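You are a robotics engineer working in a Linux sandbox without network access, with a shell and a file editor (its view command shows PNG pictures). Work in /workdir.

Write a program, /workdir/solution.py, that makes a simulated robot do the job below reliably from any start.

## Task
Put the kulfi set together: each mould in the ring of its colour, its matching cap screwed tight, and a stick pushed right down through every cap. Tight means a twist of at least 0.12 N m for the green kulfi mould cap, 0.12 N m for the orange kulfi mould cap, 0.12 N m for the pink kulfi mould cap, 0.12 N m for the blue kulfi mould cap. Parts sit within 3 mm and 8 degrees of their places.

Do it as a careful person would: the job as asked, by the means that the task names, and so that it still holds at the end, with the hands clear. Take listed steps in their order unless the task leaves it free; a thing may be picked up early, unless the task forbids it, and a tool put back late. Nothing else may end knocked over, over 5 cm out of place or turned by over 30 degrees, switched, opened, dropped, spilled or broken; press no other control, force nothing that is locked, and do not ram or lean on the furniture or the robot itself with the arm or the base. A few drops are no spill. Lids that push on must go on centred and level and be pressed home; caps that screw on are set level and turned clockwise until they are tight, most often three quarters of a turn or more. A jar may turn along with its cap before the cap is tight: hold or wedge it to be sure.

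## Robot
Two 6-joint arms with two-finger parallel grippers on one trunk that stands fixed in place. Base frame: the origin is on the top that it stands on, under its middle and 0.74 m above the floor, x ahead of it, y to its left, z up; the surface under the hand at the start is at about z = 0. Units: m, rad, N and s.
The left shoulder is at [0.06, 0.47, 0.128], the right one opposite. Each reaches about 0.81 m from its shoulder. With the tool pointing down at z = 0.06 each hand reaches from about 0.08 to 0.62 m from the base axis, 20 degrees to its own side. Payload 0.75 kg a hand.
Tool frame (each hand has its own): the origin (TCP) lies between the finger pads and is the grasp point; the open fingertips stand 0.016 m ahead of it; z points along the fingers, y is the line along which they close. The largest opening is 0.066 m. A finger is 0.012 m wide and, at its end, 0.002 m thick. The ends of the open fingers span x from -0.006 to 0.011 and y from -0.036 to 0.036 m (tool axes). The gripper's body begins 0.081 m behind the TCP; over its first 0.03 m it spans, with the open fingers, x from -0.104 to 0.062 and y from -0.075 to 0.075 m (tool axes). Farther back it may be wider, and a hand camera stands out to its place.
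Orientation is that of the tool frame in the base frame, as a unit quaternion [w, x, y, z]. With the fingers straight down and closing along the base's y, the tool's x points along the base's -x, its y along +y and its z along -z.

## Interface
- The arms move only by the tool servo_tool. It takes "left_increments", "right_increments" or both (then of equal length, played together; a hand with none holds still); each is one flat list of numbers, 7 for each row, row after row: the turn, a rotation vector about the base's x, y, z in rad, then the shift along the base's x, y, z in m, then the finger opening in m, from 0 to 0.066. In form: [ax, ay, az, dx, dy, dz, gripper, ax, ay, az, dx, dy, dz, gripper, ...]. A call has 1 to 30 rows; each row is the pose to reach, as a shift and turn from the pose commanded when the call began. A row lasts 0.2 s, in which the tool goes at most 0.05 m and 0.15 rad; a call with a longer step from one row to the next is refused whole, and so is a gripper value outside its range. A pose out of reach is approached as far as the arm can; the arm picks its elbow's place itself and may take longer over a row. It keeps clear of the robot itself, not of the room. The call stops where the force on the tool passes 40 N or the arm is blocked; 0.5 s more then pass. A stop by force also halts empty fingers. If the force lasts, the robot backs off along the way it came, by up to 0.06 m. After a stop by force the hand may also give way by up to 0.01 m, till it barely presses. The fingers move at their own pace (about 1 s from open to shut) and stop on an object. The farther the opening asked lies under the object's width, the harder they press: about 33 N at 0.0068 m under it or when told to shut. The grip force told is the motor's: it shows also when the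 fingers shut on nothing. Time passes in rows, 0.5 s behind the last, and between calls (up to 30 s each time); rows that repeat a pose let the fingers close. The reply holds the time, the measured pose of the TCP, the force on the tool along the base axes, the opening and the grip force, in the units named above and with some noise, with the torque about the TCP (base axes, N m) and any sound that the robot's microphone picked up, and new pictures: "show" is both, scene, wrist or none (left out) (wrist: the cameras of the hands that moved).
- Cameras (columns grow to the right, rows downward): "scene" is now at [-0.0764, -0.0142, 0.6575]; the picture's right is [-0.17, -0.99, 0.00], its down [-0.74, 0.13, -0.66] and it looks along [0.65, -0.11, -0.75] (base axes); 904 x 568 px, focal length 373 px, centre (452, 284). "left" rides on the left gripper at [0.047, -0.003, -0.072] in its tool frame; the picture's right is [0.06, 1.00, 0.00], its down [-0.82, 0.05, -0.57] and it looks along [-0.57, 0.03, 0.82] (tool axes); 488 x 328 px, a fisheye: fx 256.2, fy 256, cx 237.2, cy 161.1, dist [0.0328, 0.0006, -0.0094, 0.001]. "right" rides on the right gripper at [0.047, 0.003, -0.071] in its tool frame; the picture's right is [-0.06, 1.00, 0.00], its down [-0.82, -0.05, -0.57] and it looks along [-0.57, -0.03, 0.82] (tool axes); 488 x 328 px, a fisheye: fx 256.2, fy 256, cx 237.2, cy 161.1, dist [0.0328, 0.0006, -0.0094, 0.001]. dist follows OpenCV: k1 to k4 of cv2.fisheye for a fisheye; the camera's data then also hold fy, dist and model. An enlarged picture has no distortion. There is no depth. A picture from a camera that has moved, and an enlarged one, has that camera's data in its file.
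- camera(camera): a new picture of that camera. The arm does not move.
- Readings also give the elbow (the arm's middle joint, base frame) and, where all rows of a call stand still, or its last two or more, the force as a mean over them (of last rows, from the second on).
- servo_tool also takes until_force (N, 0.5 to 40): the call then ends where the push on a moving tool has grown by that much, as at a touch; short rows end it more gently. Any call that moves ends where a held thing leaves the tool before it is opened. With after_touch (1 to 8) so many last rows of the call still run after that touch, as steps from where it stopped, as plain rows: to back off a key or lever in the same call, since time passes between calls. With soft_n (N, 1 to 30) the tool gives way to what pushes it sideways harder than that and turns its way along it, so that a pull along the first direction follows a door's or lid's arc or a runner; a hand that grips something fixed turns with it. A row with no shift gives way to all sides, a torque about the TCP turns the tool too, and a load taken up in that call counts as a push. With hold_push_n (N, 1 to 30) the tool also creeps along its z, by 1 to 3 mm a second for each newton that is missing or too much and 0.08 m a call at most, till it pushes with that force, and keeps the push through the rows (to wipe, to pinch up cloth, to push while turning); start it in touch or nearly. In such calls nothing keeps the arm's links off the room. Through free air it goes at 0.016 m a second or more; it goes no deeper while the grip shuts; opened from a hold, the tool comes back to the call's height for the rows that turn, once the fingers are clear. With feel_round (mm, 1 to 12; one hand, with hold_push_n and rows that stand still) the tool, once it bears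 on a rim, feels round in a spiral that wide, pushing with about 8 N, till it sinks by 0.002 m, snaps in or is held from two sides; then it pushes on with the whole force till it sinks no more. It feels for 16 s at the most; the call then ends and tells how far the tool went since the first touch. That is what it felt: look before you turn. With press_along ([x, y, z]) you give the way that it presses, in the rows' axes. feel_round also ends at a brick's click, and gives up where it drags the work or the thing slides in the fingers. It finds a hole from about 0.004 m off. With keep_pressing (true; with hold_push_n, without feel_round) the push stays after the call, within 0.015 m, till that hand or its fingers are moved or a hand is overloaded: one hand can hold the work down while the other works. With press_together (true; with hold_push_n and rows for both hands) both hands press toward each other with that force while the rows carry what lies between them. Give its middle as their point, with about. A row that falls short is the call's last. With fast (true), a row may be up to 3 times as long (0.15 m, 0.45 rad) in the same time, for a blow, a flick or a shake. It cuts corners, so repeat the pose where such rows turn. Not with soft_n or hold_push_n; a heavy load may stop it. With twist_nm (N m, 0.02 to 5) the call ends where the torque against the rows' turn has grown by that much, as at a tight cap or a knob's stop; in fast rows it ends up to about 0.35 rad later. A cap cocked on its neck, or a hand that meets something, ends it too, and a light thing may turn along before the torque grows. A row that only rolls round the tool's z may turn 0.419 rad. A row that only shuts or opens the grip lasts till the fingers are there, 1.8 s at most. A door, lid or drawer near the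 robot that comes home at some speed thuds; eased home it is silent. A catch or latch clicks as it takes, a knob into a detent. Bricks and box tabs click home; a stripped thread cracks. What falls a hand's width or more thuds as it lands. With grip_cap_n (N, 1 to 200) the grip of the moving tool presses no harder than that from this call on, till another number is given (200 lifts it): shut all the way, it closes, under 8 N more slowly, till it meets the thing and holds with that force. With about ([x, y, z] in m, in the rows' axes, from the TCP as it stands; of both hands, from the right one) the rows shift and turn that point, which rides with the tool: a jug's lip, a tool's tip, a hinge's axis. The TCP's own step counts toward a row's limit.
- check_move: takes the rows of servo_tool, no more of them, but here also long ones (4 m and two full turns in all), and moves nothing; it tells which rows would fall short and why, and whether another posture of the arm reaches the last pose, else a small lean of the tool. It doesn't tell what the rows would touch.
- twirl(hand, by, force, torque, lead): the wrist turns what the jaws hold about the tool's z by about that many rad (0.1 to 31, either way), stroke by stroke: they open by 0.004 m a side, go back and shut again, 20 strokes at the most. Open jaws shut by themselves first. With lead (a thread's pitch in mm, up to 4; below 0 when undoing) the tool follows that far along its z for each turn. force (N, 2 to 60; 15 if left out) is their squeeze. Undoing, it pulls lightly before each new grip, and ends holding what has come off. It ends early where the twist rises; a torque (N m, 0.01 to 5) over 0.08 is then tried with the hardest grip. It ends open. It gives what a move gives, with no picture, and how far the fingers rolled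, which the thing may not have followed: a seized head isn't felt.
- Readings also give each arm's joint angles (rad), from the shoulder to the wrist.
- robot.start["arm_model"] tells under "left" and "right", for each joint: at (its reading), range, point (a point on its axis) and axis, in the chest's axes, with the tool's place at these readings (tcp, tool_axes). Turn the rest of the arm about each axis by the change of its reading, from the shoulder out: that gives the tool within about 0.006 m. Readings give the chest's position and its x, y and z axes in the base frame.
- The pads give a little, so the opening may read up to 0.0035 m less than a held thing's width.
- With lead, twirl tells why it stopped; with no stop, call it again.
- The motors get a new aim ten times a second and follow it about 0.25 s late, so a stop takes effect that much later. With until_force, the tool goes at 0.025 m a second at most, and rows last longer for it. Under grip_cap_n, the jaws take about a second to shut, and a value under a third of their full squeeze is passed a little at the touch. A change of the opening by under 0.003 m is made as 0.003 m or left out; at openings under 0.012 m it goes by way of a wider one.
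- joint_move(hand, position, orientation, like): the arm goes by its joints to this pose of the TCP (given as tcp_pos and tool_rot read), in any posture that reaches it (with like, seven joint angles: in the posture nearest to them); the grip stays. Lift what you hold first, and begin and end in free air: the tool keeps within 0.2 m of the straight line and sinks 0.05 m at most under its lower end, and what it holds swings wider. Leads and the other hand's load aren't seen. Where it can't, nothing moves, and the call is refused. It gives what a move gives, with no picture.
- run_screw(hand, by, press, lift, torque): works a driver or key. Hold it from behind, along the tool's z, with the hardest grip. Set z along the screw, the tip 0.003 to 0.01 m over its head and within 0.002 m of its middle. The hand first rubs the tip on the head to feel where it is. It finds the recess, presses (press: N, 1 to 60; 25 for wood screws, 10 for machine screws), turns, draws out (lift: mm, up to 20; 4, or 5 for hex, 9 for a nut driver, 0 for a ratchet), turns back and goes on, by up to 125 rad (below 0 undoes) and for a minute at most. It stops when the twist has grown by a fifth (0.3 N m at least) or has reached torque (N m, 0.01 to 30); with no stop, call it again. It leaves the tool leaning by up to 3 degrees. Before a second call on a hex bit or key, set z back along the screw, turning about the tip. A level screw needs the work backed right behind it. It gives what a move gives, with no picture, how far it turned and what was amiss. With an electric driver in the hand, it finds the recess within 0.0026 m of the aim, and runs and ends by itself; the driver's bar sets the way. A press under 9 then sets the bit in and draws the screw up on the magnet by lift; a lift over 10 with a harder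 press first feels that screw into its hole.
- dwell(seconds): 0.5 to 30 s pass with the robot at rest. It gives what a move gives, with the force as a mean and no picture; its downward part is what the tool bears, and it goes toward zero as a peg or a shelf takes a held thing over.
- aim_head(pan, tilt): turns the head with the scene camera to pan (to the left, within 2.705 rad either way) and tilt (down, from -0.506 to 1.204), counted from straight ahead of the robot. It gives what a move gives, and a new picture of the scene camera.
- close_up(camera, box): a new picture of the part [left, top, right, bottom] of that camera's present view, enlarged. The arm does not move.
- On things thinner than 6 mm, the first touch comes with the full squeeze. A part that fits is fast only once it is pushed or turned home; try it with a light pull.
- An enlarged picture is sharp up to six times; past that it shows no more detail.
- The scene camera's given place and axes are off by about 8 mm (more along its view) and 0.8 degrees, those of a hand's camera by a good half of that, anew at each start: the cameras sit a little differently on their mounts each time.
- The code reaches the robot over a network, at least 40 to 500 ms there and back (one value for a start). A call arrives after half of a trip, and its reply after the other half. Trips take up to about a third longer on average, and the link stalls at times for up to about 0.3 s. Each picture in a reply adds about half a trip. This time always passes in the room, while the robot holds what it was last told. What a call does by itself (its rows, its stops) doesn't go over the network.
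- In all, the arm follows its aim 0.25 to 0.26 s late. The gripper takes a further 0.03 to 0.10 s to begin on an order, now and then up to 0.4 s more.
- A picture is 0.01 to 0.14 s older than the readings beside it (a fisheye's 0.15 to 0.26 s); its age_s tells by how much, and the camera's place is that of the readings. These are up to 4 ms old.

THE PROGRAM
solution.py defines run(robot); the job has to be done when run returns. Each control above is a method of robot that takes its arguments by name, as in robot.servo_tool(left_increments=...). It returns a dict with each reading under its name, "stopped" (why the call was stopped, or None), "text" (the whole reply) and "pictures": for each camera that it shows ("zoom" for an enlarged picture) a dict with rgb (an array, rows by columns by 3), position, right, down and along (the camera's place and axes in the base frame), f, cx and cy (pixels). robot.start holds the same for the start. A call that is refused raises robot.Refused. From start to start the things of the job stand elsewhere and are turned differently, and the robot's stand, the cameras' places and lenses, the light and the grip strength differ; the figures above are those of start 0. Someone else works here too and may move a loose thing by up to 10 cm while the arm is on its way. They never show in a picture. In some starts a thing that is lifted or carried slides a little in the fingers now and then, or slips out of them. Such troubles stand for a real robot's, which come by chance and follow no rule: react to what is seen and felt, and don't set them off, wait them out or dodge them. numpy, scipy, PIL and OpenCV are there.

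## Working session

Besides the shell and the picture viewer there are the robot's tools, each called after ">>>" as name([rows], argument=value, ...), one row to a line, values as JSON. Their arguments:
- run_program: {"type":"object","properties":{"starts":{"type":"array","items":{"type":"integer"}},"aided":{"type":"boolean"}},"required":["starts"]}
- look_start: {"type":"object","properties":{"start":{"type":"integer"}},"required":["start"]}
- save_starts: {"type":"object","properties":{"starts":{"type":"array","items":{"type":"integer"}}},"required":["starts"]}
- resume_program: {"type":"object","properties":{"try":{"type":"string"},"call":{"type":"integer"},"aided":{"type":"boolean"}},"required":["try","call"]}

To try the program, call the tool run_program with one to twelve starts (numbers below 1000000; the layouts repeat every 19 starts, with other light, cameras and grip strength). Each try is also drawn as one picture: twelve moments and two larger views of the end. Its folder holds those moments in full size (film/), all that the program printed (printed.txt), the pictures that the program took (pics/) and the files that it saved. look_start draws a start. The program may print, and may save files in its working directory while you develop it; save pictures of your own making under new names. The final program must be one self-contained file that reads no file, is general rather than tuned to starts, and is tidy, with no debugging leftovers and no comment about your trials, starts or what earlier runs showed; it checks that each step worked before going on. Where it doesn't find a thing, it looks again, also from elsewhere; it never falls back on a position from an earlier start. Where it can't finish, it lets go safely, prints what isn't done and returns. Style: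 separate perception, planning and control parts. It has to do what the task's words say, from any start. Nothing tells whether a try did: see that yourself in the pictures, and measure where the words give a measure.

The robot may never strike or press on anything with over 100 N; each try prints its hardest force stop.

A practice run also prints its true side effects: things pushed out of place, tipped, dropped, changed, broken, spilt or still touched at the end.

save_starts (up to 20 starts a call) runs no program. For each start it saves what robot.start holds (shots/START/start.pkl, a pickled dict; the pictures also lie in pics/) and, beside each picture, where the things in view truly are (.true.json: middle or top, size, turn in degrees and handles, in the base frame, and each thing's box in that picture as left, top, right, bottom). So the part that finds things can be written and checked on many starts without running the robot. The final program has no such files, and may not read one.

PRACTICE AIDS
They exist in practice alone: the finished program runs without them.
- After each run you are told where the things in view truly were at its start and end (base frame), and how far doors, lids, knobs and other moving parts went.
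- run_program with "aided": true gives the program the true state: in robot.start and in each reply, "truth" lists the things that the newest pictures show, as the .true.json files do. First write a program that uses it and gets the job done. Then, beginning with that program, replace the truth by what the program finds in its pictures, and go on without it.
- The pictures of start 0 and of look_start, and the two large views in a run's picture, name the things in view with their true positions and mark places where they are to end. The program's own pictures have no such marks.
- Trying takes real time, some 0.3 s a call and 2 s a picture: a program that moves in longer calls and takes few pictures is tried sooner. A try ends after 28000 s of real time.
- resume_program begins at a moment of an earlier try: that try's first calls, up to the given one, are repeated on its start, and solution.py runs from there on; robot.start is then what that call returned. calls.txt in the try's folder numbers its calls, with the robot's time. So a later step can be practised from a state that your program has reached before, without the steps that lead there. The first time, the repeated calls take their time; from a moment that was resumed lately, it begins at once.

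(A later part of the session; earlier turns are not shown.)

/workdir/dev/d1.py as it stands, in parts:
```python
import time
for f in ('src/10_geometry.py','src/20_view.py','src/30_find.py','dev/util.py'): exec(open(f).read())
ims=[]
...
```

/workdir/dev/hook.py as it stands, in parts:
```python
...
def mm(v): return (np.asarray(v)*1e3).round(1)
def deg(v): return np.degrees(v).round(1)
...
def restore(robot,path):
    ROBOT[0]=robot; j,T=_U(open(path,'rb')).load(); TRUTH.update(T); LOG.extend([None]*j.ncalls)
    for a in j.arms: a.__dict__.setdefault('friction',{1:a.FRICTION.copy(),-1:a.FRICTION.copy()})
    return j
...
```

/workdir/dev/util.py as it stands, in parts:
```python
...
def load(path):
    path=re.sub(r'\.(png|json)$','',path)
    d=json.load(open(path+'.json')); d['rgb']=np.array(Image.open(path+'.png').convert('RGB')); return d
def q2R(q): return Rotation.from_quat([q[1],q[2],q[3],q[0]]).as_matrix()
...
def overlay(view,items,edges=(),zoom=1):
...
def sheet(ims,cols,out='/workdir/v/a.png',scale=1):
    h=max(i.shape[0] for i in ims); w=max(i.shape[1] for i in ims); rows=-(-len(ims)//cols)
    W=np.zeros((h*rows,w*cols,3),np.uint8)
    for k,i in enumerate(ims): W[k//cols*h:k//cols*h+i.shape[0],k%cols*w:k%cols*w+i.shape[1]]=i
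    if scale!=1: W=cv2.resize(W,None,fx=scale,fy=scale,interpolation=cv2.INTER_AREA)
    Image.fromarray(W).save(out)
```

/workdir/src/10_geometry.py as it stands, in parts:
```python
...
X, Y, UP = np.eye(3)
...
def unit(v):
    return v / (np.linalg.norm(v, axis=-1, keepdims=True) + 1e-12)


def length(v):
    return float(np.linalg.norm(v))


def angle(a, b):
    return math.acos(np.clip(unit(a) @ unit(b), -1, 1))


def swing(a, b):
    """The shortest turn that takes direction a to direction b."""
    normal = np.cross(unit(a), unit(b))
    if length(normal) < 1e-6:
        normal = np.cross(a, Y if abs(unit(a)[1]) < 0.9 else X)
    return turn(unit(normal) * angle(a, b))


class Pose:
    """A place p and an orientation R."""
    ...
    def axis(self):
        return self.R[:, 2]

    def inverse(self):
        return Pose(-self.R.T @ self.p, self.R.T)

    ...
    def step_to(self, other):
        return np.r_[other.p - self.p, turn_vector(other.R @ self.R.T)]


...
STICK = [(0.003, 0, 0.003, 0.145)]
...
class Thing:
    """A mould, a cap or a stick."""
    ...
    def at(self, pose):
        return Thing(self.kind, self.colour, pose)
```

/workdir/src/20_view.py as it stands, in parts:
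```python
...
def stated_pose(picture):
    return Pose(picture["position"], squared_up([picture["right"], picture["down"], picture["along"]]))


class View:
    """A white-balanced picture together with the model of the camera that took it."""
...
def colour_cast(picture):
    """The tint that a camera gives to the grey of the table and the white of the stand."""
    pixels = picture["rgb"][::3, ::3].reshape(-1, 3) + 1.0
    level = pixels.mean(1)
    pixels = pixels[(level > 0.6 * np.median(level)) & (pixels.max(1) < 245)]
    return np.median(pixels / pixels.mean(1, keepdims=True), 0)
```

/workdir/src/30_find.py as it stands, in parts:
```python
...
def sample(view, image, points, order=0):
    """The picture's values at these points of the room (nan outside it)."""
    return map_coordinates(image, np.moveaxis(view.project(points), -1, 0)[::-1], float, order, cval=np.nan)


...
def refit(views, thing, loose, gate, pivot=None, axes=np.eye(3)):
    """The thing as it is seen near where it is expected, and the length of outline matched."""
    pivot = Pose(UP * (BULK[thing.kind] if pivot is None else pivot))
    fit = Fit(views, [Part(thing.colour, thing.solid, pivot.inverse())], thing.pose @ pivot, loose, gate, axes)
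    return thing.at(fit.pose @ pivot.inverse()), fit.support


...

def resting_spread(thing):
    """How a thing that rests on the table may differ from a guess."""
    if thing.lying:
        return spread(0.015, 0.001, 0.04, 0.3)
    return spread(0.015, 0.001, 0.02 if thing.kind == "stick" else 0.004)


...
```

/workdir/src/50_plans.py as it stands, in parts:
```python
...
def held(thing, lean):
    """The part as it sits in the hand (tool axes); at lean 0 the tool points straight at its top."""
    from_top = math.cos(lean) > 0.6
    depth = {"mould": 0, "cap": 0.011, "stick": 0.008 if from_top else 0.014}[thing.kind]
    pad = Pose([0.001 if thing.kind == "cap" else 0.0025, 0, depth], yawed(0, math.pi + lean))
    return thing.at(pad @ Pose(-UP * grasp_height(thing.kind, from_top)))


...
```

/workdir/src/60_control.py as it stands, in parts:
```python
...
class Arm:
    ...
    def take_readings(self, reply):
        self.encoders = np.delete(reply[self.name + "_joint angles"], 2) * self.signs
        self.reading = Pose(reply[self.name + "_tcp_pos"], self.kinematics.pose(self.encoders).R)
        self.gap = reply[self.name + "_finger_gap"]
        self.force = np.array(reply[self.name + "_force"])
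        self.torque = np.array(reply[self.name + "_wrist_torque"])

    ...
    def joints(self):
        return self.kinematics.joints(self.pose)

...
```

```bash
cd /workdir; cat dev/hook.py dev/cx.py dev/e13.py dev/e12.py dev/e9.py dev/util.py
```

```text
# ---- dev instrumentation (not part of the final program) ----
import pickle, time
np.set_printoptions(suppress=True,linewidth=220,precision=4)
LOG=[]; TRUTH={}
_call=Rig.call
def _logged(self,name,**k):
    r=_call(self,name,**k)
    LOG.append((name,k,{a:b for a,b in r.items() if a!='pictures'},list(r.get('pictures',{})),{n:a.aim.copy() for n,a in self.arms.items()}))
    for t in r.get('truth') or []:
        if t['name']!='kulfi stick': TRUTH[t['name']]=t
    if r.get('truth'): TRUTH['sticks']=[t for t in r['truth'] if t['name']=='kulfi stick']
    extra=[l for l in r['text'].split('\n') if not l.startswith(('time_s','left_','right_','chest','head pan','left joints','right joints')) and 'times; it has' not in l]
    if extra and extra!=['taken'] and name!='check_move': print('   #',len(LOG),name,extra)
    return r
Rig.call=_logged
def mm(v): return (np.asarray(v)*1e3).round(1)
def deg(v): return np.degrees(v).round(1)
def say(*a): print(f'#{len(LOG)}',*a)
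def tname(t): return f'{t.colour} kulfi mould'+(' cap' if t.kind=='cap' else '')
def tmid(t): return t.pose@(UP*{"mould":0.051,"cap":0.0102,"stick":0.0725}[t.kind])
def terr(t):
    if t.kind=='stick': T=min(TRUTH.get('sticks',[]),key=lambda s:length(s['centre']-tmid(t)),default=None)
    else: T=TRUTH.get(tname(t))
    return T and (mm(tmid(t)-T['centre']).tolist(),'tilt',float(deg(angle(t.pose.axis,UP*np.sign(t.pose.axis[2])))),T['tilt'])
def save(): pickle.dump(LOG,open('log.pkl','wb'))

# checkpoints for resume_program
class _P(pickle.Pickler):
    def persistent_id(self,o):
        if isinstance(o,type) and globals().get(o.__name__) is o: return o.__name__
        if o is ROBOT[0]: return 'ROBOT'
class _U(pickle.Unpickler):
    def persistent_load(self,n): return ROBOT[0] if n=='ROBOT' else globals()[n]
ROBOT=[None]
def checkpoint(j,name):
    ROBOT[0]=j.rig.robot; j.rig.reply=None; j.ncalls=len(LOG)
    _P(open(f'ck_{name}.pkl','wb')).dump((j,TRUTH)); say('checkpoint',name)
def restore(robot,path):
    ROBOT[0]=robot; j,T=_U(open(path,'rb')).load(); TRUTH.update(T); LOG.extend([None]*j.ncalls)
    for a in j.arms: a.__dict__.setdefault('friction',{1:a.FRICTION.copy(),-1:a.FRICTION.copy()})
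    return j
def lead_est(a):
    K=a.kinematics; q=K.joints(a.reading); P=K.pose(q)
    J=np.stack([P.step_to(K.pose(q+1e-5*d))/1e-5 for d in np.eye(6)],1)
    return a.SAG-J.T@np.r_[a.force,a.torque]/a.STIFFNESS
def lead(a): return a.aim-a.kinematics.joints(a.reading)
def _wrap(cls,name,after):
    f=getattr(cls,name)
    def g(self,*a,**k):
        r=f(self,*a,**k); after(self,r,*a,**k); return r
    setattr(cls,name,g)
def lean_of(load): a=load.pose.axis; return round(math.degrees(math.atan2(-a[0],-a[2])),1),round(math.degrees(a[1]),1)
def padpt(load): return mm(load.pose@(UP*grasp_height(load.kind,held_from_top(load))))
_confirm=confirm
def confirm(views,thing,loose,gate,pivot=None,axes=np.eye(3)):
    r=_confirm(views,thing,loose,gate,pivot,axes)
    seen,sup=refit(views,thing,loose,gate,pivot,axes); v=views[0]; sil=v.silhouette(seen.solid,seen.pose)>0
    sh=np.count_nonzero(sil&(v.mask(thing.colour)>0))/max(1,np.count_nonzero(sil&~hidden(v,thing.colour)))
    say('  see',thing,'OK' if r else 'NO','moved',mm(seen.middle-thing.middle),'turn',deg(angle(seen.pose.axis,thing.pose.axis)),'sup %.2f share %.2f'%(sup,sh),'err',terr(seen) if TRUTH else '')
    return r
_wrap(Job,'check_load',lambda j,r,a,*x:say('  in hand',a.name,a.load,'pad',padpt(a.load),'lean',lean_of(a.load),'gap',a.gap))
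_wrap(Job,'grasp',lambda j,r,a,*x:say('grasped',a.name,a.load,'pad',padpt(a.load),'lean',lean_of(a.load),'gap',a.gap,'q',a.joints.round(2),'lead',mm(lead(a)),'est',mm(lead_est(a))))
_wrap(Job,'release',lambda j,r,a:say('released',a.name,r,mm(r.middle),'lead',mm(lead(a)),'est',mm(lead_est(a))))
_wrap(Job,'sight_home',lambda j,r,v,k,c:say('  ring',c,'shift',mm(r.p-j.world.home(k,c).p)))
_fo=find_opening
def find_opening(view,guess,radius):
    r=_fo(view,guess,radius); say('  opening',None if r is None else (mm(r),mm(r-guess))); return r
def tr(j,c):
    j.rig.call('camera',camera='scene')
    m,k=TRUTH[f'{c} kulfi mould'],TRUTH[f'{c} kulfi mould cap']
    return f"cap {k['centre']} yaw {k['yaw']} tilt {k['tilt']} mould {m['centre']} yaw {m['yaw']} tilt {m['tilt']} rel {(k['yaw']-m['yaw']+180)%360-180}"
def st(a): return f"z {a.pose.p[2]*1e3:.1f} xy {mm(a.pose.p[:2])} q6 {a.joints[5]:.2f} F {a.force} T {a.torque} gap {a.gap} lead {mm(lead(a))}"
def roll(a,to,force,sink=0,pace=1):
    A=a.bearing(force); A[5]=a.aim[5]; B=A.copy(); B[5]=to; B[1]+=sink/a.kinematics.distance(a.pose.p)
    a.aim_along([A,B],pace)
def unload(a):
    A=a.joints-a.offsets+a.SAG; a.aim_along([A])
for n in ('sink','press','roll'): _wrap(Arm,n,lambda a,r,*x,n=n,**k:say('   ',n,np.round(x,3),st(a)))
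_wrap(Arm,'trim',lambda a,r,*x,**k:say('    trim',mm(r)))
def ts(j,c):
    j.rig.call('camera',camera='scene'); t=min(TRUTH['sticks'],key=lambda s:length(s['centre'][:2]-j.world.ring(c)[:2])); return t['centre'],t['tilt'],TRUTH[f'{c} kulfi mould cap']['centre']
def run(robot):
    j=restore(robot,'/workdir/runs/021_start7/ck_caps.pkl')
    try:
        a=j.arms[1]; cap=j.world.fitted['cap','blue']; top=cap.pose@(UP*CAP_TOP); K=a.kinematics
        j.move(a,K.facing(top+UP*0.05,0,0)); 
        for tw in (0.10,0.13,0.16):
            say('UNDO',tw,bool(j.twist_cap(a,cap,20,-0.2,tw)),tr(j,'blue'))
        say('REDO',bool(j.twist_cap(a,cap,21,2.0,0.17)),tr(j,'blue')); a.line(a.pose+UP*0.04)
        for c in COLOURS:
            a=j.fetch('stick',c); hole=j.start_stick(a,c); say('started',mm(a.carried.pose.p-hole),st(a),ts(j,c))
            for d in (0.04,0.07,0.1,0.112,0.12):
                a.line(aligned(a.pose,a.load,Pose(hole-UP*d))); say(' down',d,mm(a.carried.pose.p-hole),st(a),ts(j,c))
            a.press(0); j.check_load(a); t=j.release(a); say('END',ts(j,c)); j.world.fitted['stick',c]=t
        for a in j.arms: j.park(a)
        j.rig.look('scene',j.stand_points())
    except Setback as e: say('SETBACK',e)
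    save()
for n in ('sink','press','roll'): _wrap(Arm,n,lambda a,r,*x,n=n,**k:say('   ',n,np.round(x,3),st(a)))
_wrap(Arm,'trim',lambda a,r,*x,**k:say('    trim',mm(r)))
_fa=Arm.fix_aim
def _fa2(a):
    p=a.pose.p; l=lead(a); _fa(a); say('    fix moved',mm(a.pose.p-p),'lead',mm(l),mm(lead(a)))
Arm.fix_aim=_fa2
def run(robot):
    j=restore(robot,'/workdir/runs/016_start7/ck_moulds.pkl')
    try:
        for c,f in zip(COLOURS,(20,20,18,16)):
            a=j.fetch('cap',c)
            cap=j.start_cap(a,c); say('started',mm(cap.pose.p),tr(j,c)); cap.pose=Pose([*cap.pose.p[:2],0.104])
            say(j.twist_cap(a,cap,8,2.8),tr(j,c)); cap.pose.p[2]=0.1015
            for k in range(4):
                r=j.twist_cap(a,cap,f,2.0,0.17); say('TW',bool(r),tr(j,c))
                if r: break
            if c=='green':
                for ff,tw in ((5,0.07),(5,0.11),(5,0.15),(10,0.11),(10,0.15),(10,0.19),(20,0.22),(20,0.27)): say('TEST',ff,tw,bool(j.twist_cap(a,cap,ff,0.5,tw)),tr(j,c))
            a.line(a.kinematics.leaned(a.pose+UP*0.04,a.pose.p)); say('END',tr(j,c)); j.world.fitted['cap',c]=cap.at(j.world.home('cap',c))
        for a in j.arms: j.park(a)
        checkpoint(j,'caps')
    except Setback as e: say('SETBACK',e)
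    save()
def run(robot):
    j=restore(robot,'/workdir/runs/015_start7/ck_prep.pkl')
    try:
        for c in COLOURS:
            j.seat_mould(c); say('SEATED',c)
        for a in j.arms: j.park(a)
        j.rig.look('scene',j.stand_points()); j.rig.call('dwell',seconds=0.5)
        for c in COLOURS: say(c,terr(j.world.fitted['mould',c]))
        checkpoint(j,'moulds')
    except Setback as e: say('SETBACK',e)
    save()
import json, pickle, glob, os, sys, re
from PIL import Image
np.set_printoptions(suppress=True,linewidth=200,precision=4)
def load(path):
    path=re.sub(r'\.(png|json)$','',path)
    d=json.load(open(path+'.json')); d['rgb']=np.array(Image.open(path+'.png').convert('RGB')); return d
def q2R(q): return Rotation.from_quat([q[1],q[2],q[3],q[0]]).as_matrix()
def truth0(s):
    T={}
    for c in ('scene','left','right'):
        for t in json.load(open(f'/workdir/shots/{s%19}/pics/000_{c}.true.json'))['things']:
            if t['name']=='kulfi stick': T.setdefault('sticks',set()).add(tuple(t['centre']))
            else: T[t['name']]=t
    return T
def overlay(view,items,edges=(),zoom=1):
    im=np.ascontiguousarray(np.clip(view.rgb*255,0,255).astype(np.uint8))
    im=cv2.resize(im,None,fx=zoom,fy=zoom,interpolation=cv2.INTER_CUBIC)
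    for solid,pose in items:
        m=np.zeros(im.shape[:2],np.uint8)
        for piece in solid:
            px=(np.clip(view.project(pose@rim_points([piece],60)),-2000,3000)+0.5)*zoom-0.5
            cv2.fillConvexPoly(m,cv2.convexHull(np.int32(px*8)),1,shift=3)
        cv2.drawContours(im,cv2.findContours(m,cv2.RETR_LIST,cv2.CHAIN_APPROX_NONE)[0],-1,(255,255,0),1)
    for c in edges:
        px=np.int32((view.project(view.pose.p+view.edges(c)[0])+0.5)*zoom); px=px[(px>=0).all(1)&(px<im.shape[1::-1]).all(1)]
        im[px[:,1],px[:,0]]=(0,255,255)
    return im
def sheet(ims,cols,out='/workdir/v/a.png',scale=1):
    h=max(i.shape[0] for i in ims); w=max(i.shape[1] for i in ims); rows=-(-len(ims)//cols)
    W=np.zeros((h*rows,w*cols,3),np.uint8)
    for k,i in enumerate(ims): W[k//cols*h:k//cols*h+i.shape[0],k%cols*w:k%cols*w+i.shape[1]]=i
    if scale!=1: W=cv2.resize(W,None,fx=scale,fy=scale,interpolation=cv2.INTER_AREA)
    Image.fromarray(W).save(out)
```

```bash
cd /workdir; ls runs/022_start7 runs/022_start7/pics | head -60; cat runs/022_start7/printed.txt | cut -c1-260 | tail -70
```

```text
runs/022_start7:
calls.txt
film
film.png
log.pkl
pics
printed.txt
solution.py

runs/022_start7/pics:
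611_scene.json
611_scene.png
619_scene.json
619_scene.png
627_scene.json
627_scene.png
638_scene.json
638_scene.png
646_left.json
646_left.png
649_left.json
649_left.png
657_left.json
657_left.png
661_zoom.json
661_zoom.png
665_scene.json
665_scene.png
667_scene.json
667_scene.png
669_scene.json
669_scene.png
671_scene.json
671_scene.png
673_scene.json
673_scene.png
675_scene.json
675_scene.png
678_left.json
678_left.png
681_scene.json
681_scene.png
688_right.json
688_right.png
#546     roll [0.2] z 138.3 xy [ 353.6 -170.8] q6 0.19 F [ 3.9  2.8 -0.3] T [ 0.04 -0.03  0.05] gap 0.035 lead [ -2.9 -25.5  -2.1   1.9  -1.7   6.1]
#547     trim 0.5
#548     sink [0.009] z 131.8 xy [ 354.6 -169. ] q6 0.20 F [-1.5 -1.6  7. ] T [-0.04 -0.03 -0.08] gap 0.035 lead [-2.1  0.7 -4.9  0.5 -0.2  2. ]
#549     press [20] z 131.9 xy [ 354.6 -169.3] q6 0.20 F [-1.1 -1.2 29.4] T [-0.36 -0.05 -0.05] gap 0.035 lead [ 0.3 38.1 22.3  0.7 -1.6  0.4]
   # 550 servo_tool ['stopped in row 2 (right hand): the torque grew by the amount asked; the commanded pose is now the measured one']
#551 UNDO 0.1 True cap [0.345, -0.176, 0.111] yaw 13.0 tilt 0 mould [0.345, -0.176, 0.061] yaw 19.0 tilt 0 rel -6.0
#555     roll [0.2] z 137.6 xy [ 353.9 -168.8] q6 0.19 F [ 0.3 -0.1  2.2] T [-0.03  0.08  0.04] gap 0.035 lead [-1.8 -9.6  1.4  1.2 -5.3  7.4]
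#555     trim 0.6
#556     sink [0.009] z 131.9 xy [ 353.9 -168.8] q6 0.20 F [-1.5 -2.   6.9] T [-0.02 -0.12  0.03] gap 0.035 lead [-1.6  3.8 -2.5  1.1 -0.6  2.6]
#557     press [20] z 131.9 xy [ 354.1 -169.2] q6 0.20 F [-1.1  0.  28.1] T [-0.21 -0.14 -0.01] gap 0.035 lead [ 0.3 35.5 27.4  0.6 -8.9  0.7]
   # 558 servo_tool ['stopped in row 2 (right hand): the torque grew by the amount asked; the commanded pose is now the measured one']
#559 UNDO 0.13 True cap [0.345, -0.177, 0.111] yaw 18.0 tilt 0 mould [0.345, -0.177, 0.061] yaw 16.0 tilt 0 rel 2.0
#562     roll [0.2] z 142.2 xy [ 353.8 -170.1] q6 0.19 F [0.8 0.4 0.3] T [ 0.08 -0.02  0.05] gap 0.035 lead [ -1.  -12.8  -2.6   2.   -0.9   6.2]
#562     trim 0.9
#563     sink [0.013] z 131.8 xy [ 353.8 -170.1] q6 0.20 F [-1.3 -1.3  7.7] T [-0.06 -0.05  0.03] gap 0.035 lead [-0.7  3.7 -1.5  0.9 -3.6  3.7]
#564     press [20] z 131.9 xy [ 353.9 -170.4] q6 0.20 F [-2.  -0.7 31.1] T [-0.04  0.06 -0.1 ] gap 0.035 lead [-0.  40.4 23.4  0.7 -4.6  0.1]
#565     roll [-0.2] z 132.2 xy [ 353.5 -169.9] q6 -0.20 F [-2.2 -0.1 32. ] T [-0.07 -0.5  -0.18] gap 0.0345 lead [-2.4 40.3 24.7  2.7 -5.8 -4.5]
#566     press [0] z 132.0 xy [ 353.2 -169.3] q6 -0.20 F [-0.6 -0.7  0.4] T [ 0.03 -0.08 -0.05] gap 0.035 lead [ -1.6 -13.3  -8.6  -0.1  -4.1   0.7]
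#567 UNDO 0.16 False cap [0.345, -0.177, 0.112] yaw 41.0 tilt 0 mould [0.345, -0.177, 0.061] yaw 17.0 tilt 0 rel 24.0
#571     roll [-2.] z 141.0 xy [ 355.5 -169.5] q6 -1.99 F [ 1.2  2.  -1.9] T [ 0.03 -0.02 -0.05] gap 0.035 lead [ -3.7 -24.6 -12.9   1.9   1.5 -10. ]
#574     trim 0.7
#575     sink [0.013] z 132.4 xy [ 356.6 -168.8] q6 -2.00 F [-3.6 -3.6  7.7] T [ 0.12 -0.06 -0.02] gap 0.0352 lead [-2.1  4.5 -7.3  0.3 -1.5 -3.3]
#576     press [21] z 132.5 xy [ 356.8 -169.1] q6 -2.00 F [-1.8 -2.6 29.4] T [ 0.36 -0.17 -0.01] gap 0.0352 lead [ 0.7 43.8 25.8  0.9 -4.4  0.9]
   # 577 servo_tool ['stopped in row 15 (right hand): the torque grew by the amount asked; the commanded pose is now the measured one']
#578 REDO True cap [0.346, -0.176, 0.111] yaw -44.0 tilt 0 mould [0.346, -0.176, 0.061] yaw -27.0 tilt 0 rel -17.0
#586   see stick OK moved [ 4.3 -8.  -0.9] turn 4.0 sup 0.07 share 1.00 err ([8.6, -3.6, -1.3], 'tilt', 4.0, 2)
#589   see stick OK moved [ 0.1 -0.6 -0.3] turn 0.3 sup 0.09 share 1.00 err ([8.7, -4.2, -1.6], 'tilt', 4.3, 2)
#594 grasped left stick pad [1.3 0.1 7.5] lean (9.8, 0.1) gap 0.0046 q [-1.24  0.49  1.18 -0.05  1.22  0.21] lead [ -4.7 -30.  -13.4  -0.5  -4.4  -7. ] est [ -0.4 -10.7  -8.3  -0.7   6.1  -2.6]
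#597   see stick OK moved [-1.4  7.6  0.4] turn 2.6 sup 0.08 share 0.92 err ([6.2, 3.3, 1.7], 'tilt', 1.8, 1)
#597   in hand left stick pad [ 6.3 -0.3  5.6] lean (12.4, 0.1) gap 0.0046
#601   see stick OK moved [ 3.3 -1.3 -4.2] turn 2.6 sup 0.14 share 0.95 err ([7.5, 4.5, -3.1], 'tilt', 2.6, 3)
#601   in hand left stick pad [ 2.   1.2 10.9] lean (15.0, -0.2) gap 0.0046
#601   see green cap OK moved [ 2.1 -2.7 -3.4] turn 0.0 sup 0.09 share 1.00 err ([7.3, 5.1, -3.5], 'tilt', 0.0, 0)
#601   opening (array([358.3,  67.5, 117.8]), array([ 0. , -0.6,  0. ]))
#603     trim 0.4
#604     sink [0.016] z 252.7 xy [358.1  64.1] q6 -0.02 F [-0.2  1.7 11.5] T [ 0.05  0.09 -0.09] gap 0.0048 lead [-2.9 16.  -2.6 -2.2  9.  -4.1]
#605 started [ 0.3 -2.4 -1.2] z 252.7 xy [358.1  64.1] q6 -0.02 F [-0.2  1.7 11.5] T [ 0.05  0.09 -0.09] gap 0.0048 lead [-2.9 16.  -2.6 -2.2  9.  -4.1] ([0.35, 0.062, 0.194], 3, [0.351, 0.063, 0.111])
#607  down 0.04 [  6.1  -9.7 -12.5] z 241.0 xy [357.6  65.5] q6 -0.02 F [ 2.1 -4.1 16.4] T [ 0.04  0.04 -0.02] gap 0.0046 lead [-2.1  9.4 21.1 -1.   3.9 -3.4] ([0.35, 0.062, 0.194], 3, [0.351, 0.063, 0.111])
#609  down 0.07 [  3.2  -6.5 -62.7] z 191.1 xy [357.6  64.6] q6 -0.02 F [ 1.3 -1.9 14.1] T [-0.09  0.02  0.  ] gap 0.0048 lead [-0.2 18.9 11.6 -0.3 15.9 -1.5] ([0.352, 0.06, 0.193], 5, [0.351, 0.063, 0.111])
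#611  down 0.1 [  -1.7    0.6 -107.1] z 146.8 xy [356.2  67. ] q6 -0.02 F [ 1.4 -2.3  7.7] T [0.08 0.08 0.02] gap 0.0046 lead [ 1.2  0.5  7.   0.7  1.4 -0.3] ([0.369, 0.039, 0.142], 80, [0.333, 0.086, 0.116])
#613  down 0.112 [   0.7   -2.  -108.1] z 145.8 xy [356.6  66.7] q6 -0.02 F [ 3.7 -5.3  6.9] T [0.05 0.06 0.03] gap 0.0046 lead [  3.  -12.9   7.1  -0.5   0.1   1.4] ([0.369, 0.038, 0.141], 82, [0.333, 0.086, 0.116])
#615  down 0.12 [   5.5   -4.4 -114.3] z 139.5 xy [360.2  65.8] q6 -0.01 F [ 1.1 -1.9 10.5] T [-0.07 -0.03  0.05] gap 0.0046 lead [ 2.2  9.7  8.6  0.4 12.8 -1.5] ([0.373, 0.038, 0.124], 103, [0.336, 0.086, 0.116])
#616     press [0] z 139.4 xy [360.7  66.1] q6 -0.01 F [-0.4  0.4  0.7] T [ 0.02  0.07 -0.03] gap 0.0046 lead [ -0.4 -12.7  -8.4  -1.9  -4.9  -0.4]
#618   see stick OK moved [-7.1 21.  12.6] turn 15.9 sup 0.08 share 0.73 err ([-18.1, 48.0, -35.8], 'tilt', 14.8, 103)
#618   in hand left stick pad [ 7.4  0.4 -2.1] lean (28.4, -8.7) gap 0.0046
#620 released left stick [354.9  86.   88.2] lead [ -0.5 -31.6 -15.5  -2.7  -5.9   2.1] est [ -2.2 -16.3 -16.8  -3.8  -6.7   2.5]
#621 END ([0.45, 0.054, 0.007], 93, [0.349, 0.064, 0.111])
#628   see stick NO moved [ 2.5  0.3 -0.5] turn 0.2 sup 0.04 share 1.00 err ([6.0, 5.3, -0.9], 'tilt', 0.6, 2)
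#628 SETBACK the stick is not where it was
```

```bash
cd /workdir; python mont.py v/a.png 2 1.6 runs/022_start7/pics/646_left.png runs/022_start7/pics/649_left.png runs/022_start7/pics/657_left.png runs/022_start7/pics/661_zoom.png; cat mont.py
```

```text
import sys
from PIL import Image, ImageDraw
def mont(files,out,cols=2,scale=1.0):
    ims=[Image.open(f).convert('RGB') for f in files]
    w=max(i.width for i in ims); h=max(i.height for i in ims)
    rows=(len(ims)+cols-1)//cols
    W=Image.new('RGB',(w*cols,h*rows))
    for i,im in enumerate(ims):
        ImageDraw.Draw(im).text((3,3),files[i].split('/')[-1],fill=(255,255,0))
        W.paste(im,((i%cols)*w,(i//cols)*h))
    if scale!=1: W=W.resize((int(W.width*scale),int(W.height*scale)),Image.LANCZOS)
    W.save(out)
if __name__=='__main__':
    mont(sys.argv[4:],sys.argv[1],int(sys.argv[2]),float(sys.argv[3]))
```

View /workdir/v/a.png

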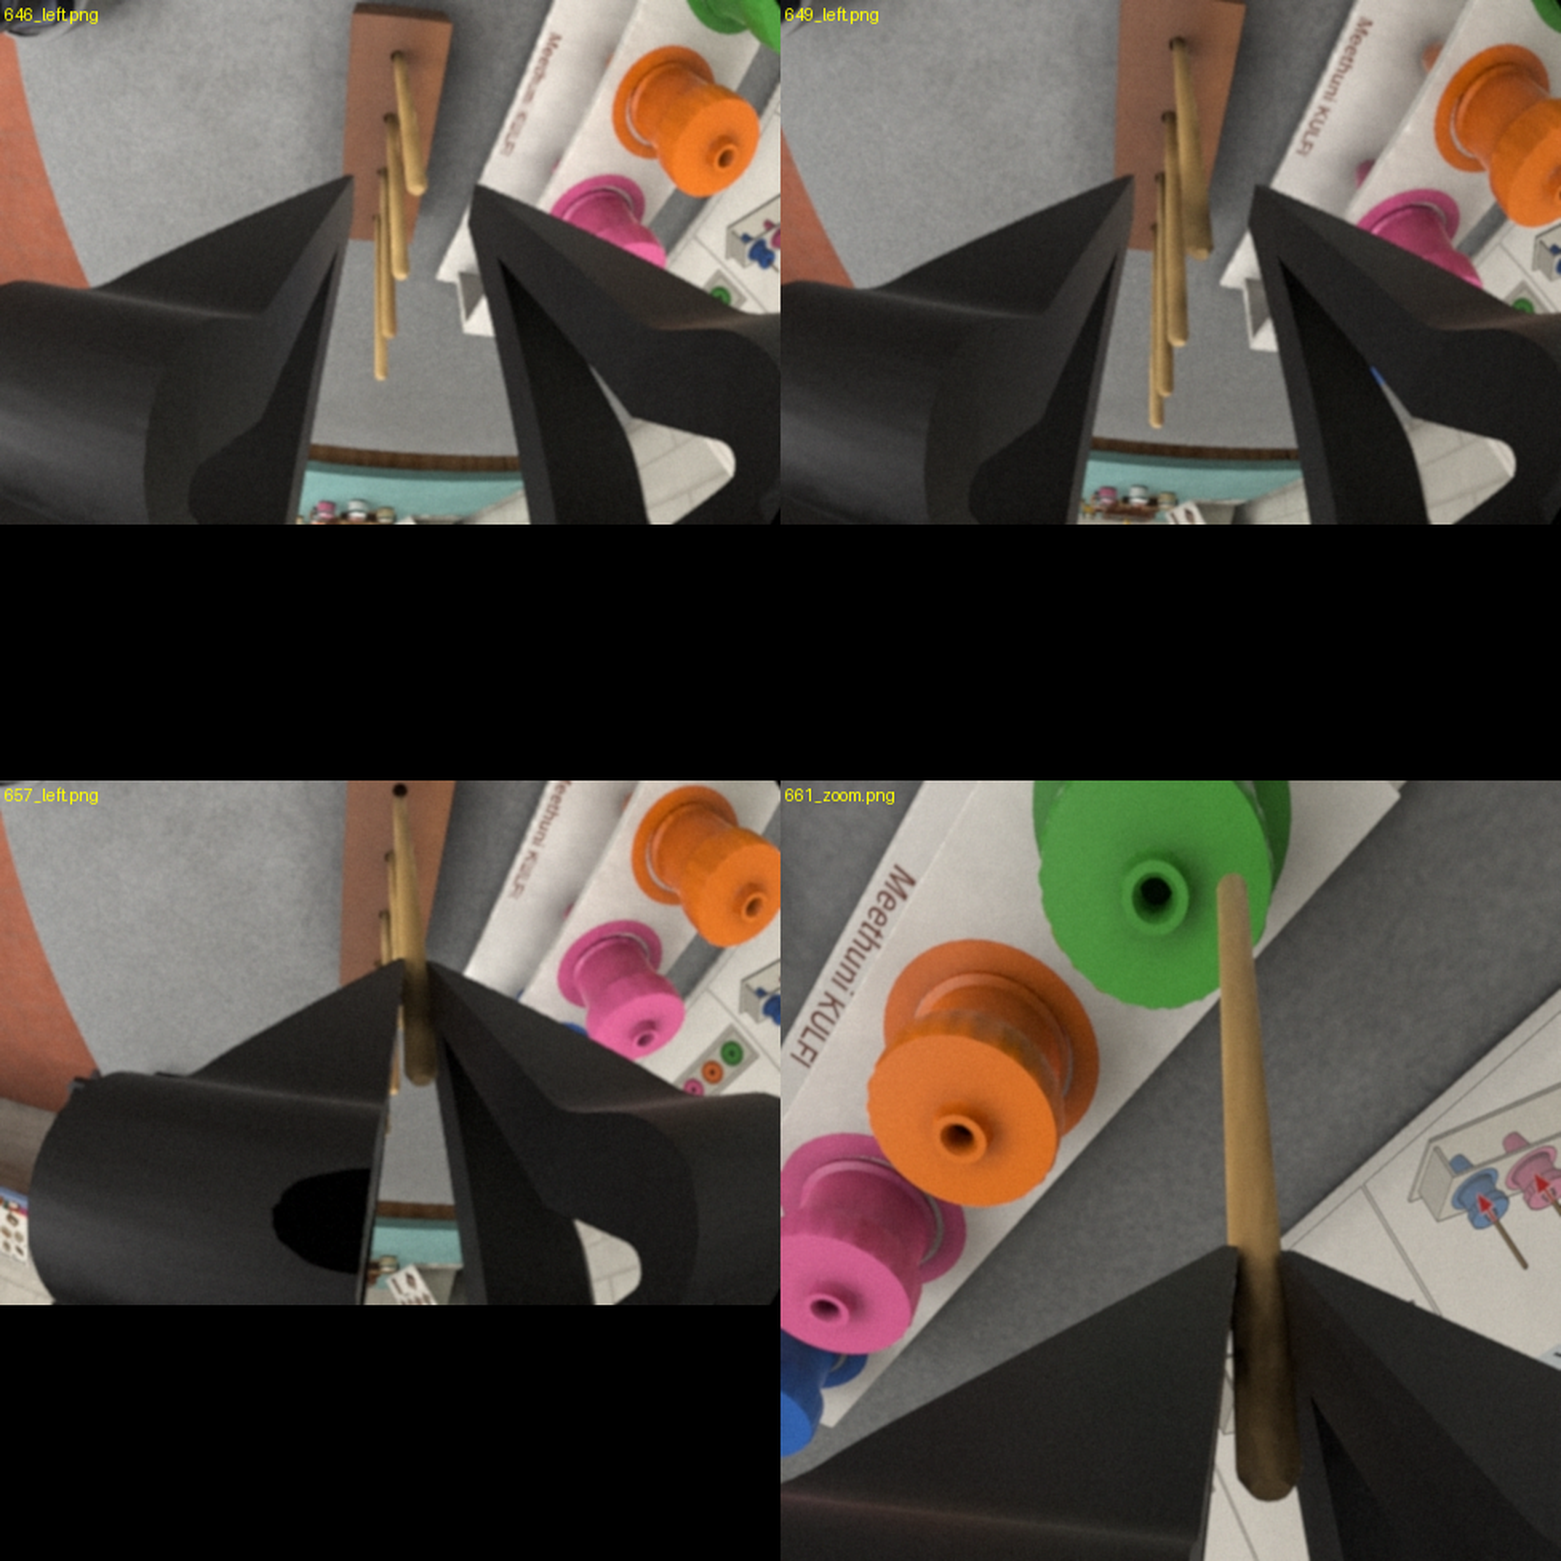

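```bash
cd /workdir; cat > dev/g1.py <<'E'
exec(''.join(open(f).read() for f in sorted(__import__('glob').glob('/workdir/src/*.py'))))
exec(open('/workdir/dev/util.py').read())
p=load('runs/022_start7/pics/661_zoom'); print({k:v for k,v in p.items() if k!='rgb'})
v=View(p,stated_pose(p),colour_cast(load('runs/022_start7/pics/646_left')))
im=overlay(v,[],['wood'],3)
sheet([im[100:700,500:1100],im[850:1450,650:1250]],2)
E
python dev/g1.py; python - <<'E'
import pickle
L=pickle.load(open('/workdir/runs/022_start7/log.pkl','rb'))
for i in (600,604,606,608):
    print(i+1,L[i][0],[t for t in L[i][2].get('truth',[]) if t['name']=='kulfi stick' and t['centre'][2]>0.12])
E
```

```text
{'position': [0.3231, 0.1193, 0.3241], 'right': [0.7539, 0.657, -0.0089], 'down': [0.4487, -0.5049, 0.7373], 'along': [0.4798, -0.5599, -0.6755], 'f': 504.4, 'cx': 253.7, 'cy': 390.4, 'age_s': 0.219}
601 close_up [{'name': 'kulfi stick', 'centre': [0.362, 0.074, 0.203], 'size': [0.006, 0.006, 0.145], 'yaw': -53.0, 'tilt': 3, 'foot_top_z': [0.13, 0.275]}]
605 camera [{'name': 'kulfi stick', 'centre': [0.35, 0.062, 0.194], 'size': [0.006, 0.006, 0.145], 'yaw': -53.0, 'tilt': 3, 'foot_top_z': [0.121, 0.266]}]
607 camera [{'name': 'kulfi stick', 'centre': [0.35, 0.062, 0.194], 'size': [0.006, 0.006, 0.145], 'yaw': -53.0, 'tilt': 3, 'foot_top_z': [0.121, 0.266]}]
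609 camera [{'name': 'kulfi stick', 'centre': [0.352, 0.06, 0.193], 'size': [0.006, 0.006, 0.145], 'yaw': -53.0, 'tilt': 5, 'foot_top_z': [0.121, 0.266]}]
```

View /workdir/v/a.png

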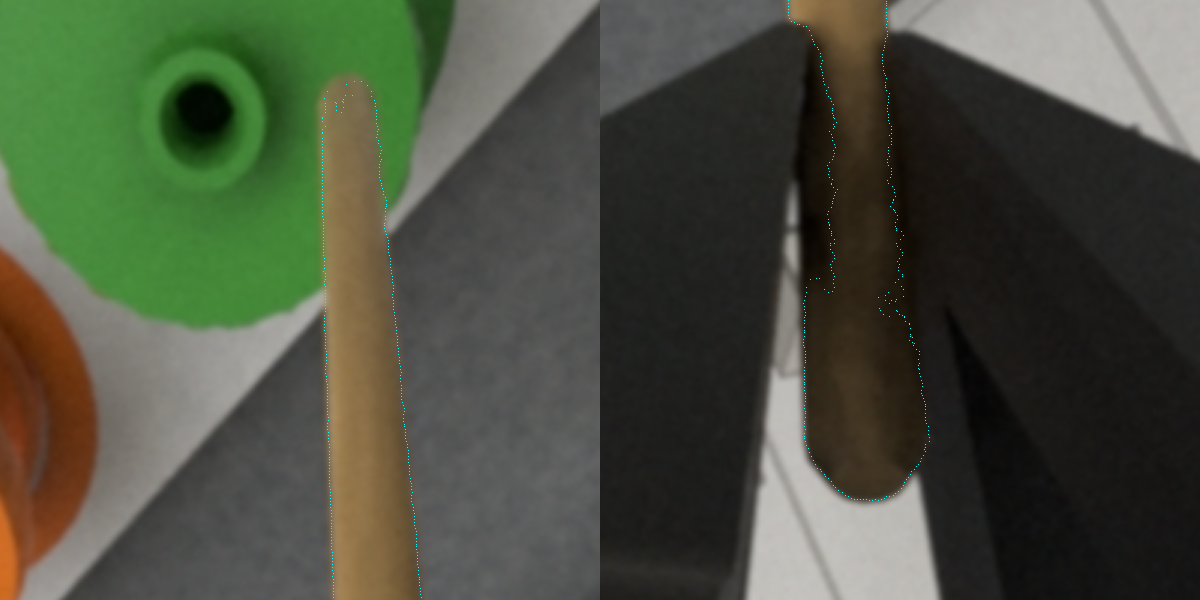

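```bash
cd /workdir; python - <<'E'
import re
p='src/30_find.py'; s=open(p).read()
new='''def find_stick_ends(view, stick):
    """The pose of a held stick from where its two ends are seen, or None.

    The hand's camera looks almost along the stick, so its sides alone say little about its tip.
    """
    eye, (radius, _, _, span) = view.pose.p, STICK[0]
    first = unit(stick.pose.p - eye)
    second = unit(stick.pose.axis - (stick.pose.axis @ first) * first)
    reach = angle(first, stick.pose @ (UP * span) - eye)
    angles = np.arange(-0.12, reach + 0.25, 0.0005)
    rays = np.outer(np.cos(angles), first) + np.outer(np.sin(angles), second)
    colours = np.stack([sample(view, view.rgb[..., k], eye + rays, 1) for k in range(3)], -1) + 0.004
    tints = colours / colours.sum(1, keepdims=True)
    off = np.linalg.norm(tints - np.nanmedian(tints[(angles > 0.15 * reach) & (angles < 0.6 * reach)], 0), axis=1)
    evidence = np.cumsum(np.nan_to_num(np.maximum(0.095 - off, -0.05), nan=-0.05))
    last = np.argmax(evidence - np.minimum.accumulate(evidence))
    ends = []
    for index, inward, guess in ((evidence[:last + 1].argmin(), 1, 0), (last, -1, span)):
        sight = stick.pose @ (UP * guess) - eye
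        bearing = angles[index] + inward * radius * abs(unit(sight) @ stick.pose.axis) / length(sight)
        ends.append(first * math.cos(bearing) + second * math.sin(bearing))
    across = np.cross(np.cross(first, second), stick.pose.axis)
    top = ends[1] * ((stick.pose.p - eye) @ across) / (ends[1] @ across)
    aside = length(np.cross(top, ends[0]))
    tip = ends[0] * (top @ ends[0] + math.sqrt(max(span ** 2 - aside ** 2, 0)))
    pose = Pose(eye + tip, swing(stick.pose.axis, top - tip) @ stick.pose.R)
    return pose if length(pose.p - stick.pose.p) < 0.025 else None


def resting_spread(thing):'''
s=s.replace('def resting_spread(thing):',new,1); open(p,'w').write(s)
E
cat > dev/g1.py <<'E'
exec(''.join(open(f).read() for f in sorted(__import__('glob').glob('/workdir/src/*.py'))))
exec(open('/workdir/dev/util.py').read())
L=pickle.load(open('runs/022_start7/log.pkl','rb'))
ims=[]
for name,i in (('661_zoom',600),('657_left',596)):
  p=load('runs/022_start7/pics/'+name)
  tool=Pose(L[i][2]['left_tcp_pos'],q2R(L[i][2]['left_tool_rot']))
  v=View(p,stated_pose(p),colour_cast(load('runs/022_start7/pics/646_left')))
  for lean in (5,10,15,20):
    ld=held(Thing('stick','wood',Pose()),math.radians(lean)); t=ld.at(tool@ld.pose)
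    piv=(ld.pose.inverse()@(UP*0.005))[2]
    t1,sup=refit([v],t,np.array([0.003,0.001,0.004,0.015,0.08,0.015]),0.008,piv,tool.R)
    P=find_stick_ends(v,t1)
    for q in (t1.pose,P):
        if q is None: print(None); continue
        q=tool.inverse()@q; print(name,lean,'tip',(q.p*1e3).round(1),'top',(q@(UP*0.145)*1e3).round(1),'lean',np.degrees(np.arctan2(-q.axis[0],-q.axis[2])).round(1),round(sup,2))
  ims.append(overlay(v,[(STICK,P)],[],2))
sheet(ims,2)
E
python dev/g1.py
```

```text
Traceback (most recent call last):
  File "/workdir/dev/g1.py", line 7, in <module>
    tool=Pose(L[i][2]['left_tcp_pos'],q2R(L[i][2]['left_tool_rot']))
              ~~~~~~~^^^^^^^^^^^^^^^^
KeyError: 'left_tcp_pos'
```

View /workdir/v/a.png

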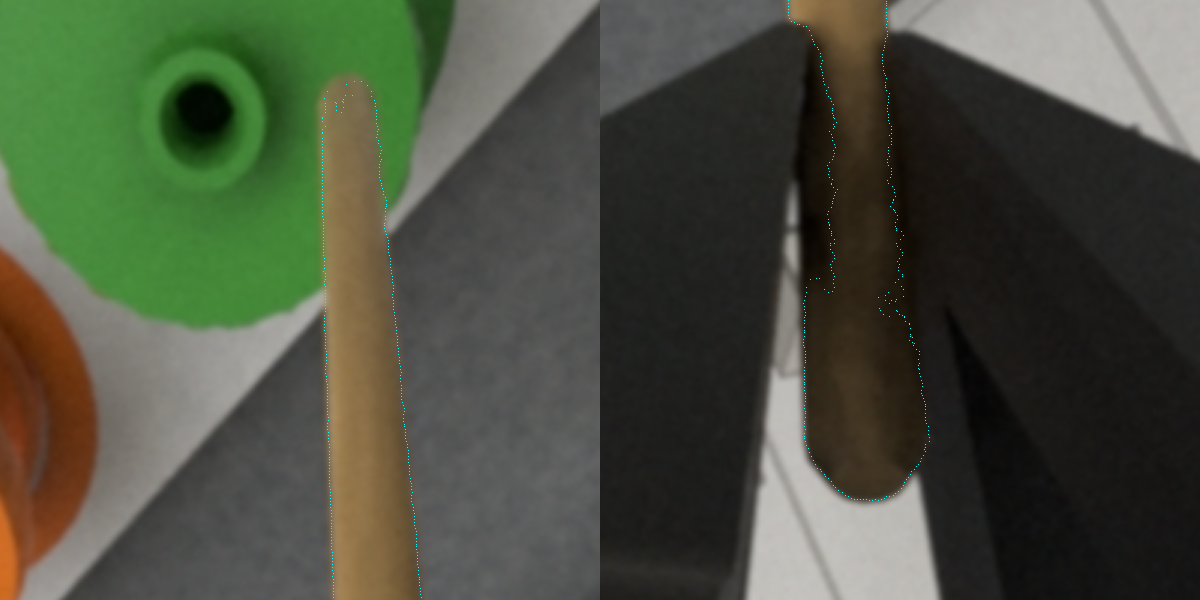

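```bash
cd /workdir; sed -i "s/(('661_zoom',600),('657_left',596))/(('661_zoom',599),('657_left',595))/" dev/g1.py; python dev/g1.py
```

```text
661_zoom 5 tip [ 39.9   7.5 123.9] top [  1.8   7.3 -16. ] lean 15.2 0.15
661_zoom 5 tip [ 40.3   7.4 123.8] top [  1.8   7.3 -16. ] lean 15.4 0.15
661_zoom 10 tip [ 39.9   7.5 124. ] top [  1.8   7.3 -16. ] lean 15.2 0.15
661_zoom 10 tip [ 40.3   7.4 123.8] top [  1.8   7.3 -16. ] lean 15.4 0.15
661_zoom 15 tip [ 39.9   7.5 124. ] top [  1.7   7.3 -15.9] lean 15.3 0.15
661_zoom 15 tip [ 40.3   7.4 123.9] top [  1.7   7.3 -15.9] lean 15.4 0.15
661_zoom 20 tip [ 42.3   7.1 124.3] top [  0.4   7.6 -14.5] lean 16.8 0.15
661_zoom 20 tip [ 40.2   7.5 124.9] top [  0.4   7.6 -14.5] lean 15.9 0.15
657_left 5 tip [ 44.8   3.5 112.3] top [ 13.3   3.6 -29.2] lean 12.6 0.1
657_left 5 tip [ 47.2   3.1 112.2] top [ 13.4   3.6 -28.8] lean 13.5 0.1
657_left 10 tip [ 45.8   3.3 112.4] top [ 13.    3.7 -28.8] lean 13.1 0.1
657_left 10 tip [ 47.2   3.  112.4] top [ 13.1   3.7 -28.5] lean 13.6 0.1
657_left 15 tip [ 48.    2.8 112.5] top [ 12.2   3.9 -28. ] lean 14.3 0.1
657_left 15 tip [ 47.2   2.9 113. ] top [ 12.3   3.9 -27.7] lean 13.9 0.1
657_left 20 tip [ 52.2   1.8 112.8] top [ 10.5   4.4 -26.1] lean 16.7 0.09
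657_left 20 tip [ 47.2   2.7 114.3] top [ 10.5   4.4 -26. ] lean 14.7 0.09
```

```bash
cd /workdir; cat > dev/g2.py <<'E'
exec(''.join(open(f).read() for f in sorted(__import__('glob').glob('/workdir/src/*.py'))))
exec(open('/workdir/dev/util.py').read())
exec(open('/workdir/dev/hook.py').read())
j=restore(None,'runs/021_start7/ck_caps.pkl'); a=j.arms[0]
print('offsets',deg(a.offsets),'mount',mm(a.mount.p),mm(a.stated_mount.p))
L=pickle.load(open('runs/022_start7/log.pkl','rb'))
a.take_readings(L[599][2])
p=load('runs/022_start7/pics/661_zoom')
r2=stated_pose(p)@a.stated_mount.inverse(); print('reading vs picture',mm(a.reading.step_to(r2))); a.reading=r2
v=View(p,a.pose@a.mount,j.rig.casts['left'])
ld=held(Thing('stick','wood',Pose()),math.radians(12)); t=ld.at(a.pose@ld.pose)
t1,sup=refit([v],t,np.array([0.003,0.001,0.004,0.015,0.08,0.015]),0.008,0.125,a.pose.R)
P=find_stick_ends(v,t1); inh=a.pose.inverse()@P; print('in hand tip',mm(inh.p),'top',mm(inh@(UP*0.145)))
hole=np.array([358.3,67.5,117.8])/1e3
for i in range(599,610):
    if 'left_tcp_pos' in L[i][2]:
        a.take_readings(L[i][2]); s=a.pose@inh
        print(i+1,L[i][0],'tip-hole',mm(s.p-hole),'mid-hole',mm(s@(UP*0.0725)-hole),'axis',deg(s.axis[:2]),'F',a.force,'q',a.joints.round(3),len(L[i][1].get('left_increments',[]))//7)
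E
python dev/g2.py
```

```text
offsets [ 0.9 -0.1  0.3  0.1 -0.4  0.8] mount [ 43.6  -9.5 -63.5] [ 47.8  -2.  -71.8]
reading vs picture [-1.2  0.1 -0.7  0.5 -1.4  2.5]
in hand tip [ 34.7   1.5 131.7] top [-3.4  1.1 -8.2]
600 dwell tip-hole [10.5 14.  10.2] mid-hole [12.2 10.9 82.7] axis [ 1.3 -2.5] F [-4.   4.3 -2.5] q [-0.905  0.387  0.927  0.004  1.609  0.009] 0
602 servo_tool tip-hole [0.4 0.2 4.8] mid-hole [ 0.8 -0.3 77.3] axis [ 0.3 -0.4] F [ 4.4 -4.3  2.7] q [-0.936  0.341  1.023  0.003  1.519 -0.019] 4
603 servo_tool tip-hole [0.1 0.5 4.2] mid-hole [ 0.6 -0.2 76.7] axis [ 0.4 -0.5] F [ 5.2 -6.9  2.6] q [-0.936  0.344  1.021  0.003  1.522 -0.019] 1
604 servo_tool tip-hole [ 0.  -2.2 -1.3] mid-hole [ 0.8 -3.  71.2] axis [ 0.6 -0.6] F [-0.2  1.7 11.5] q [-0.938  0.352  1.026  0.001  1.511 -0.021] 1
606 servo_tool tip-hole [  5.9  -9.5 -12.6] mid-hole [ 3.2 -5.6 59.7] axis [-2.1  3.1] F [ 2.1 -4.1 16.4] q [-0.937  0.275  1.197  0.001  1.339 -0.02 ] 6
608 servo_tool tip-hole [  2.9  -6.3 -62.8] mid-hole [ 1.9 -4.6  9.6] axis [-0.8  1.4] F [ 1.3 -1.9 14.1] q [-0.938  0.3    1.32   0.001  1.229 -0.021] 7
610 servo_tool tip-hole [  -1.9    0.8 -107.2] mid-hole [ -1.2  -0.  -34.7] axis [ 0.6 -0.6] F [ 1.4 -2.3  7.7] q [-0.937  0.336  1.407  0.001  1.149 -0.02 ] 6
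```

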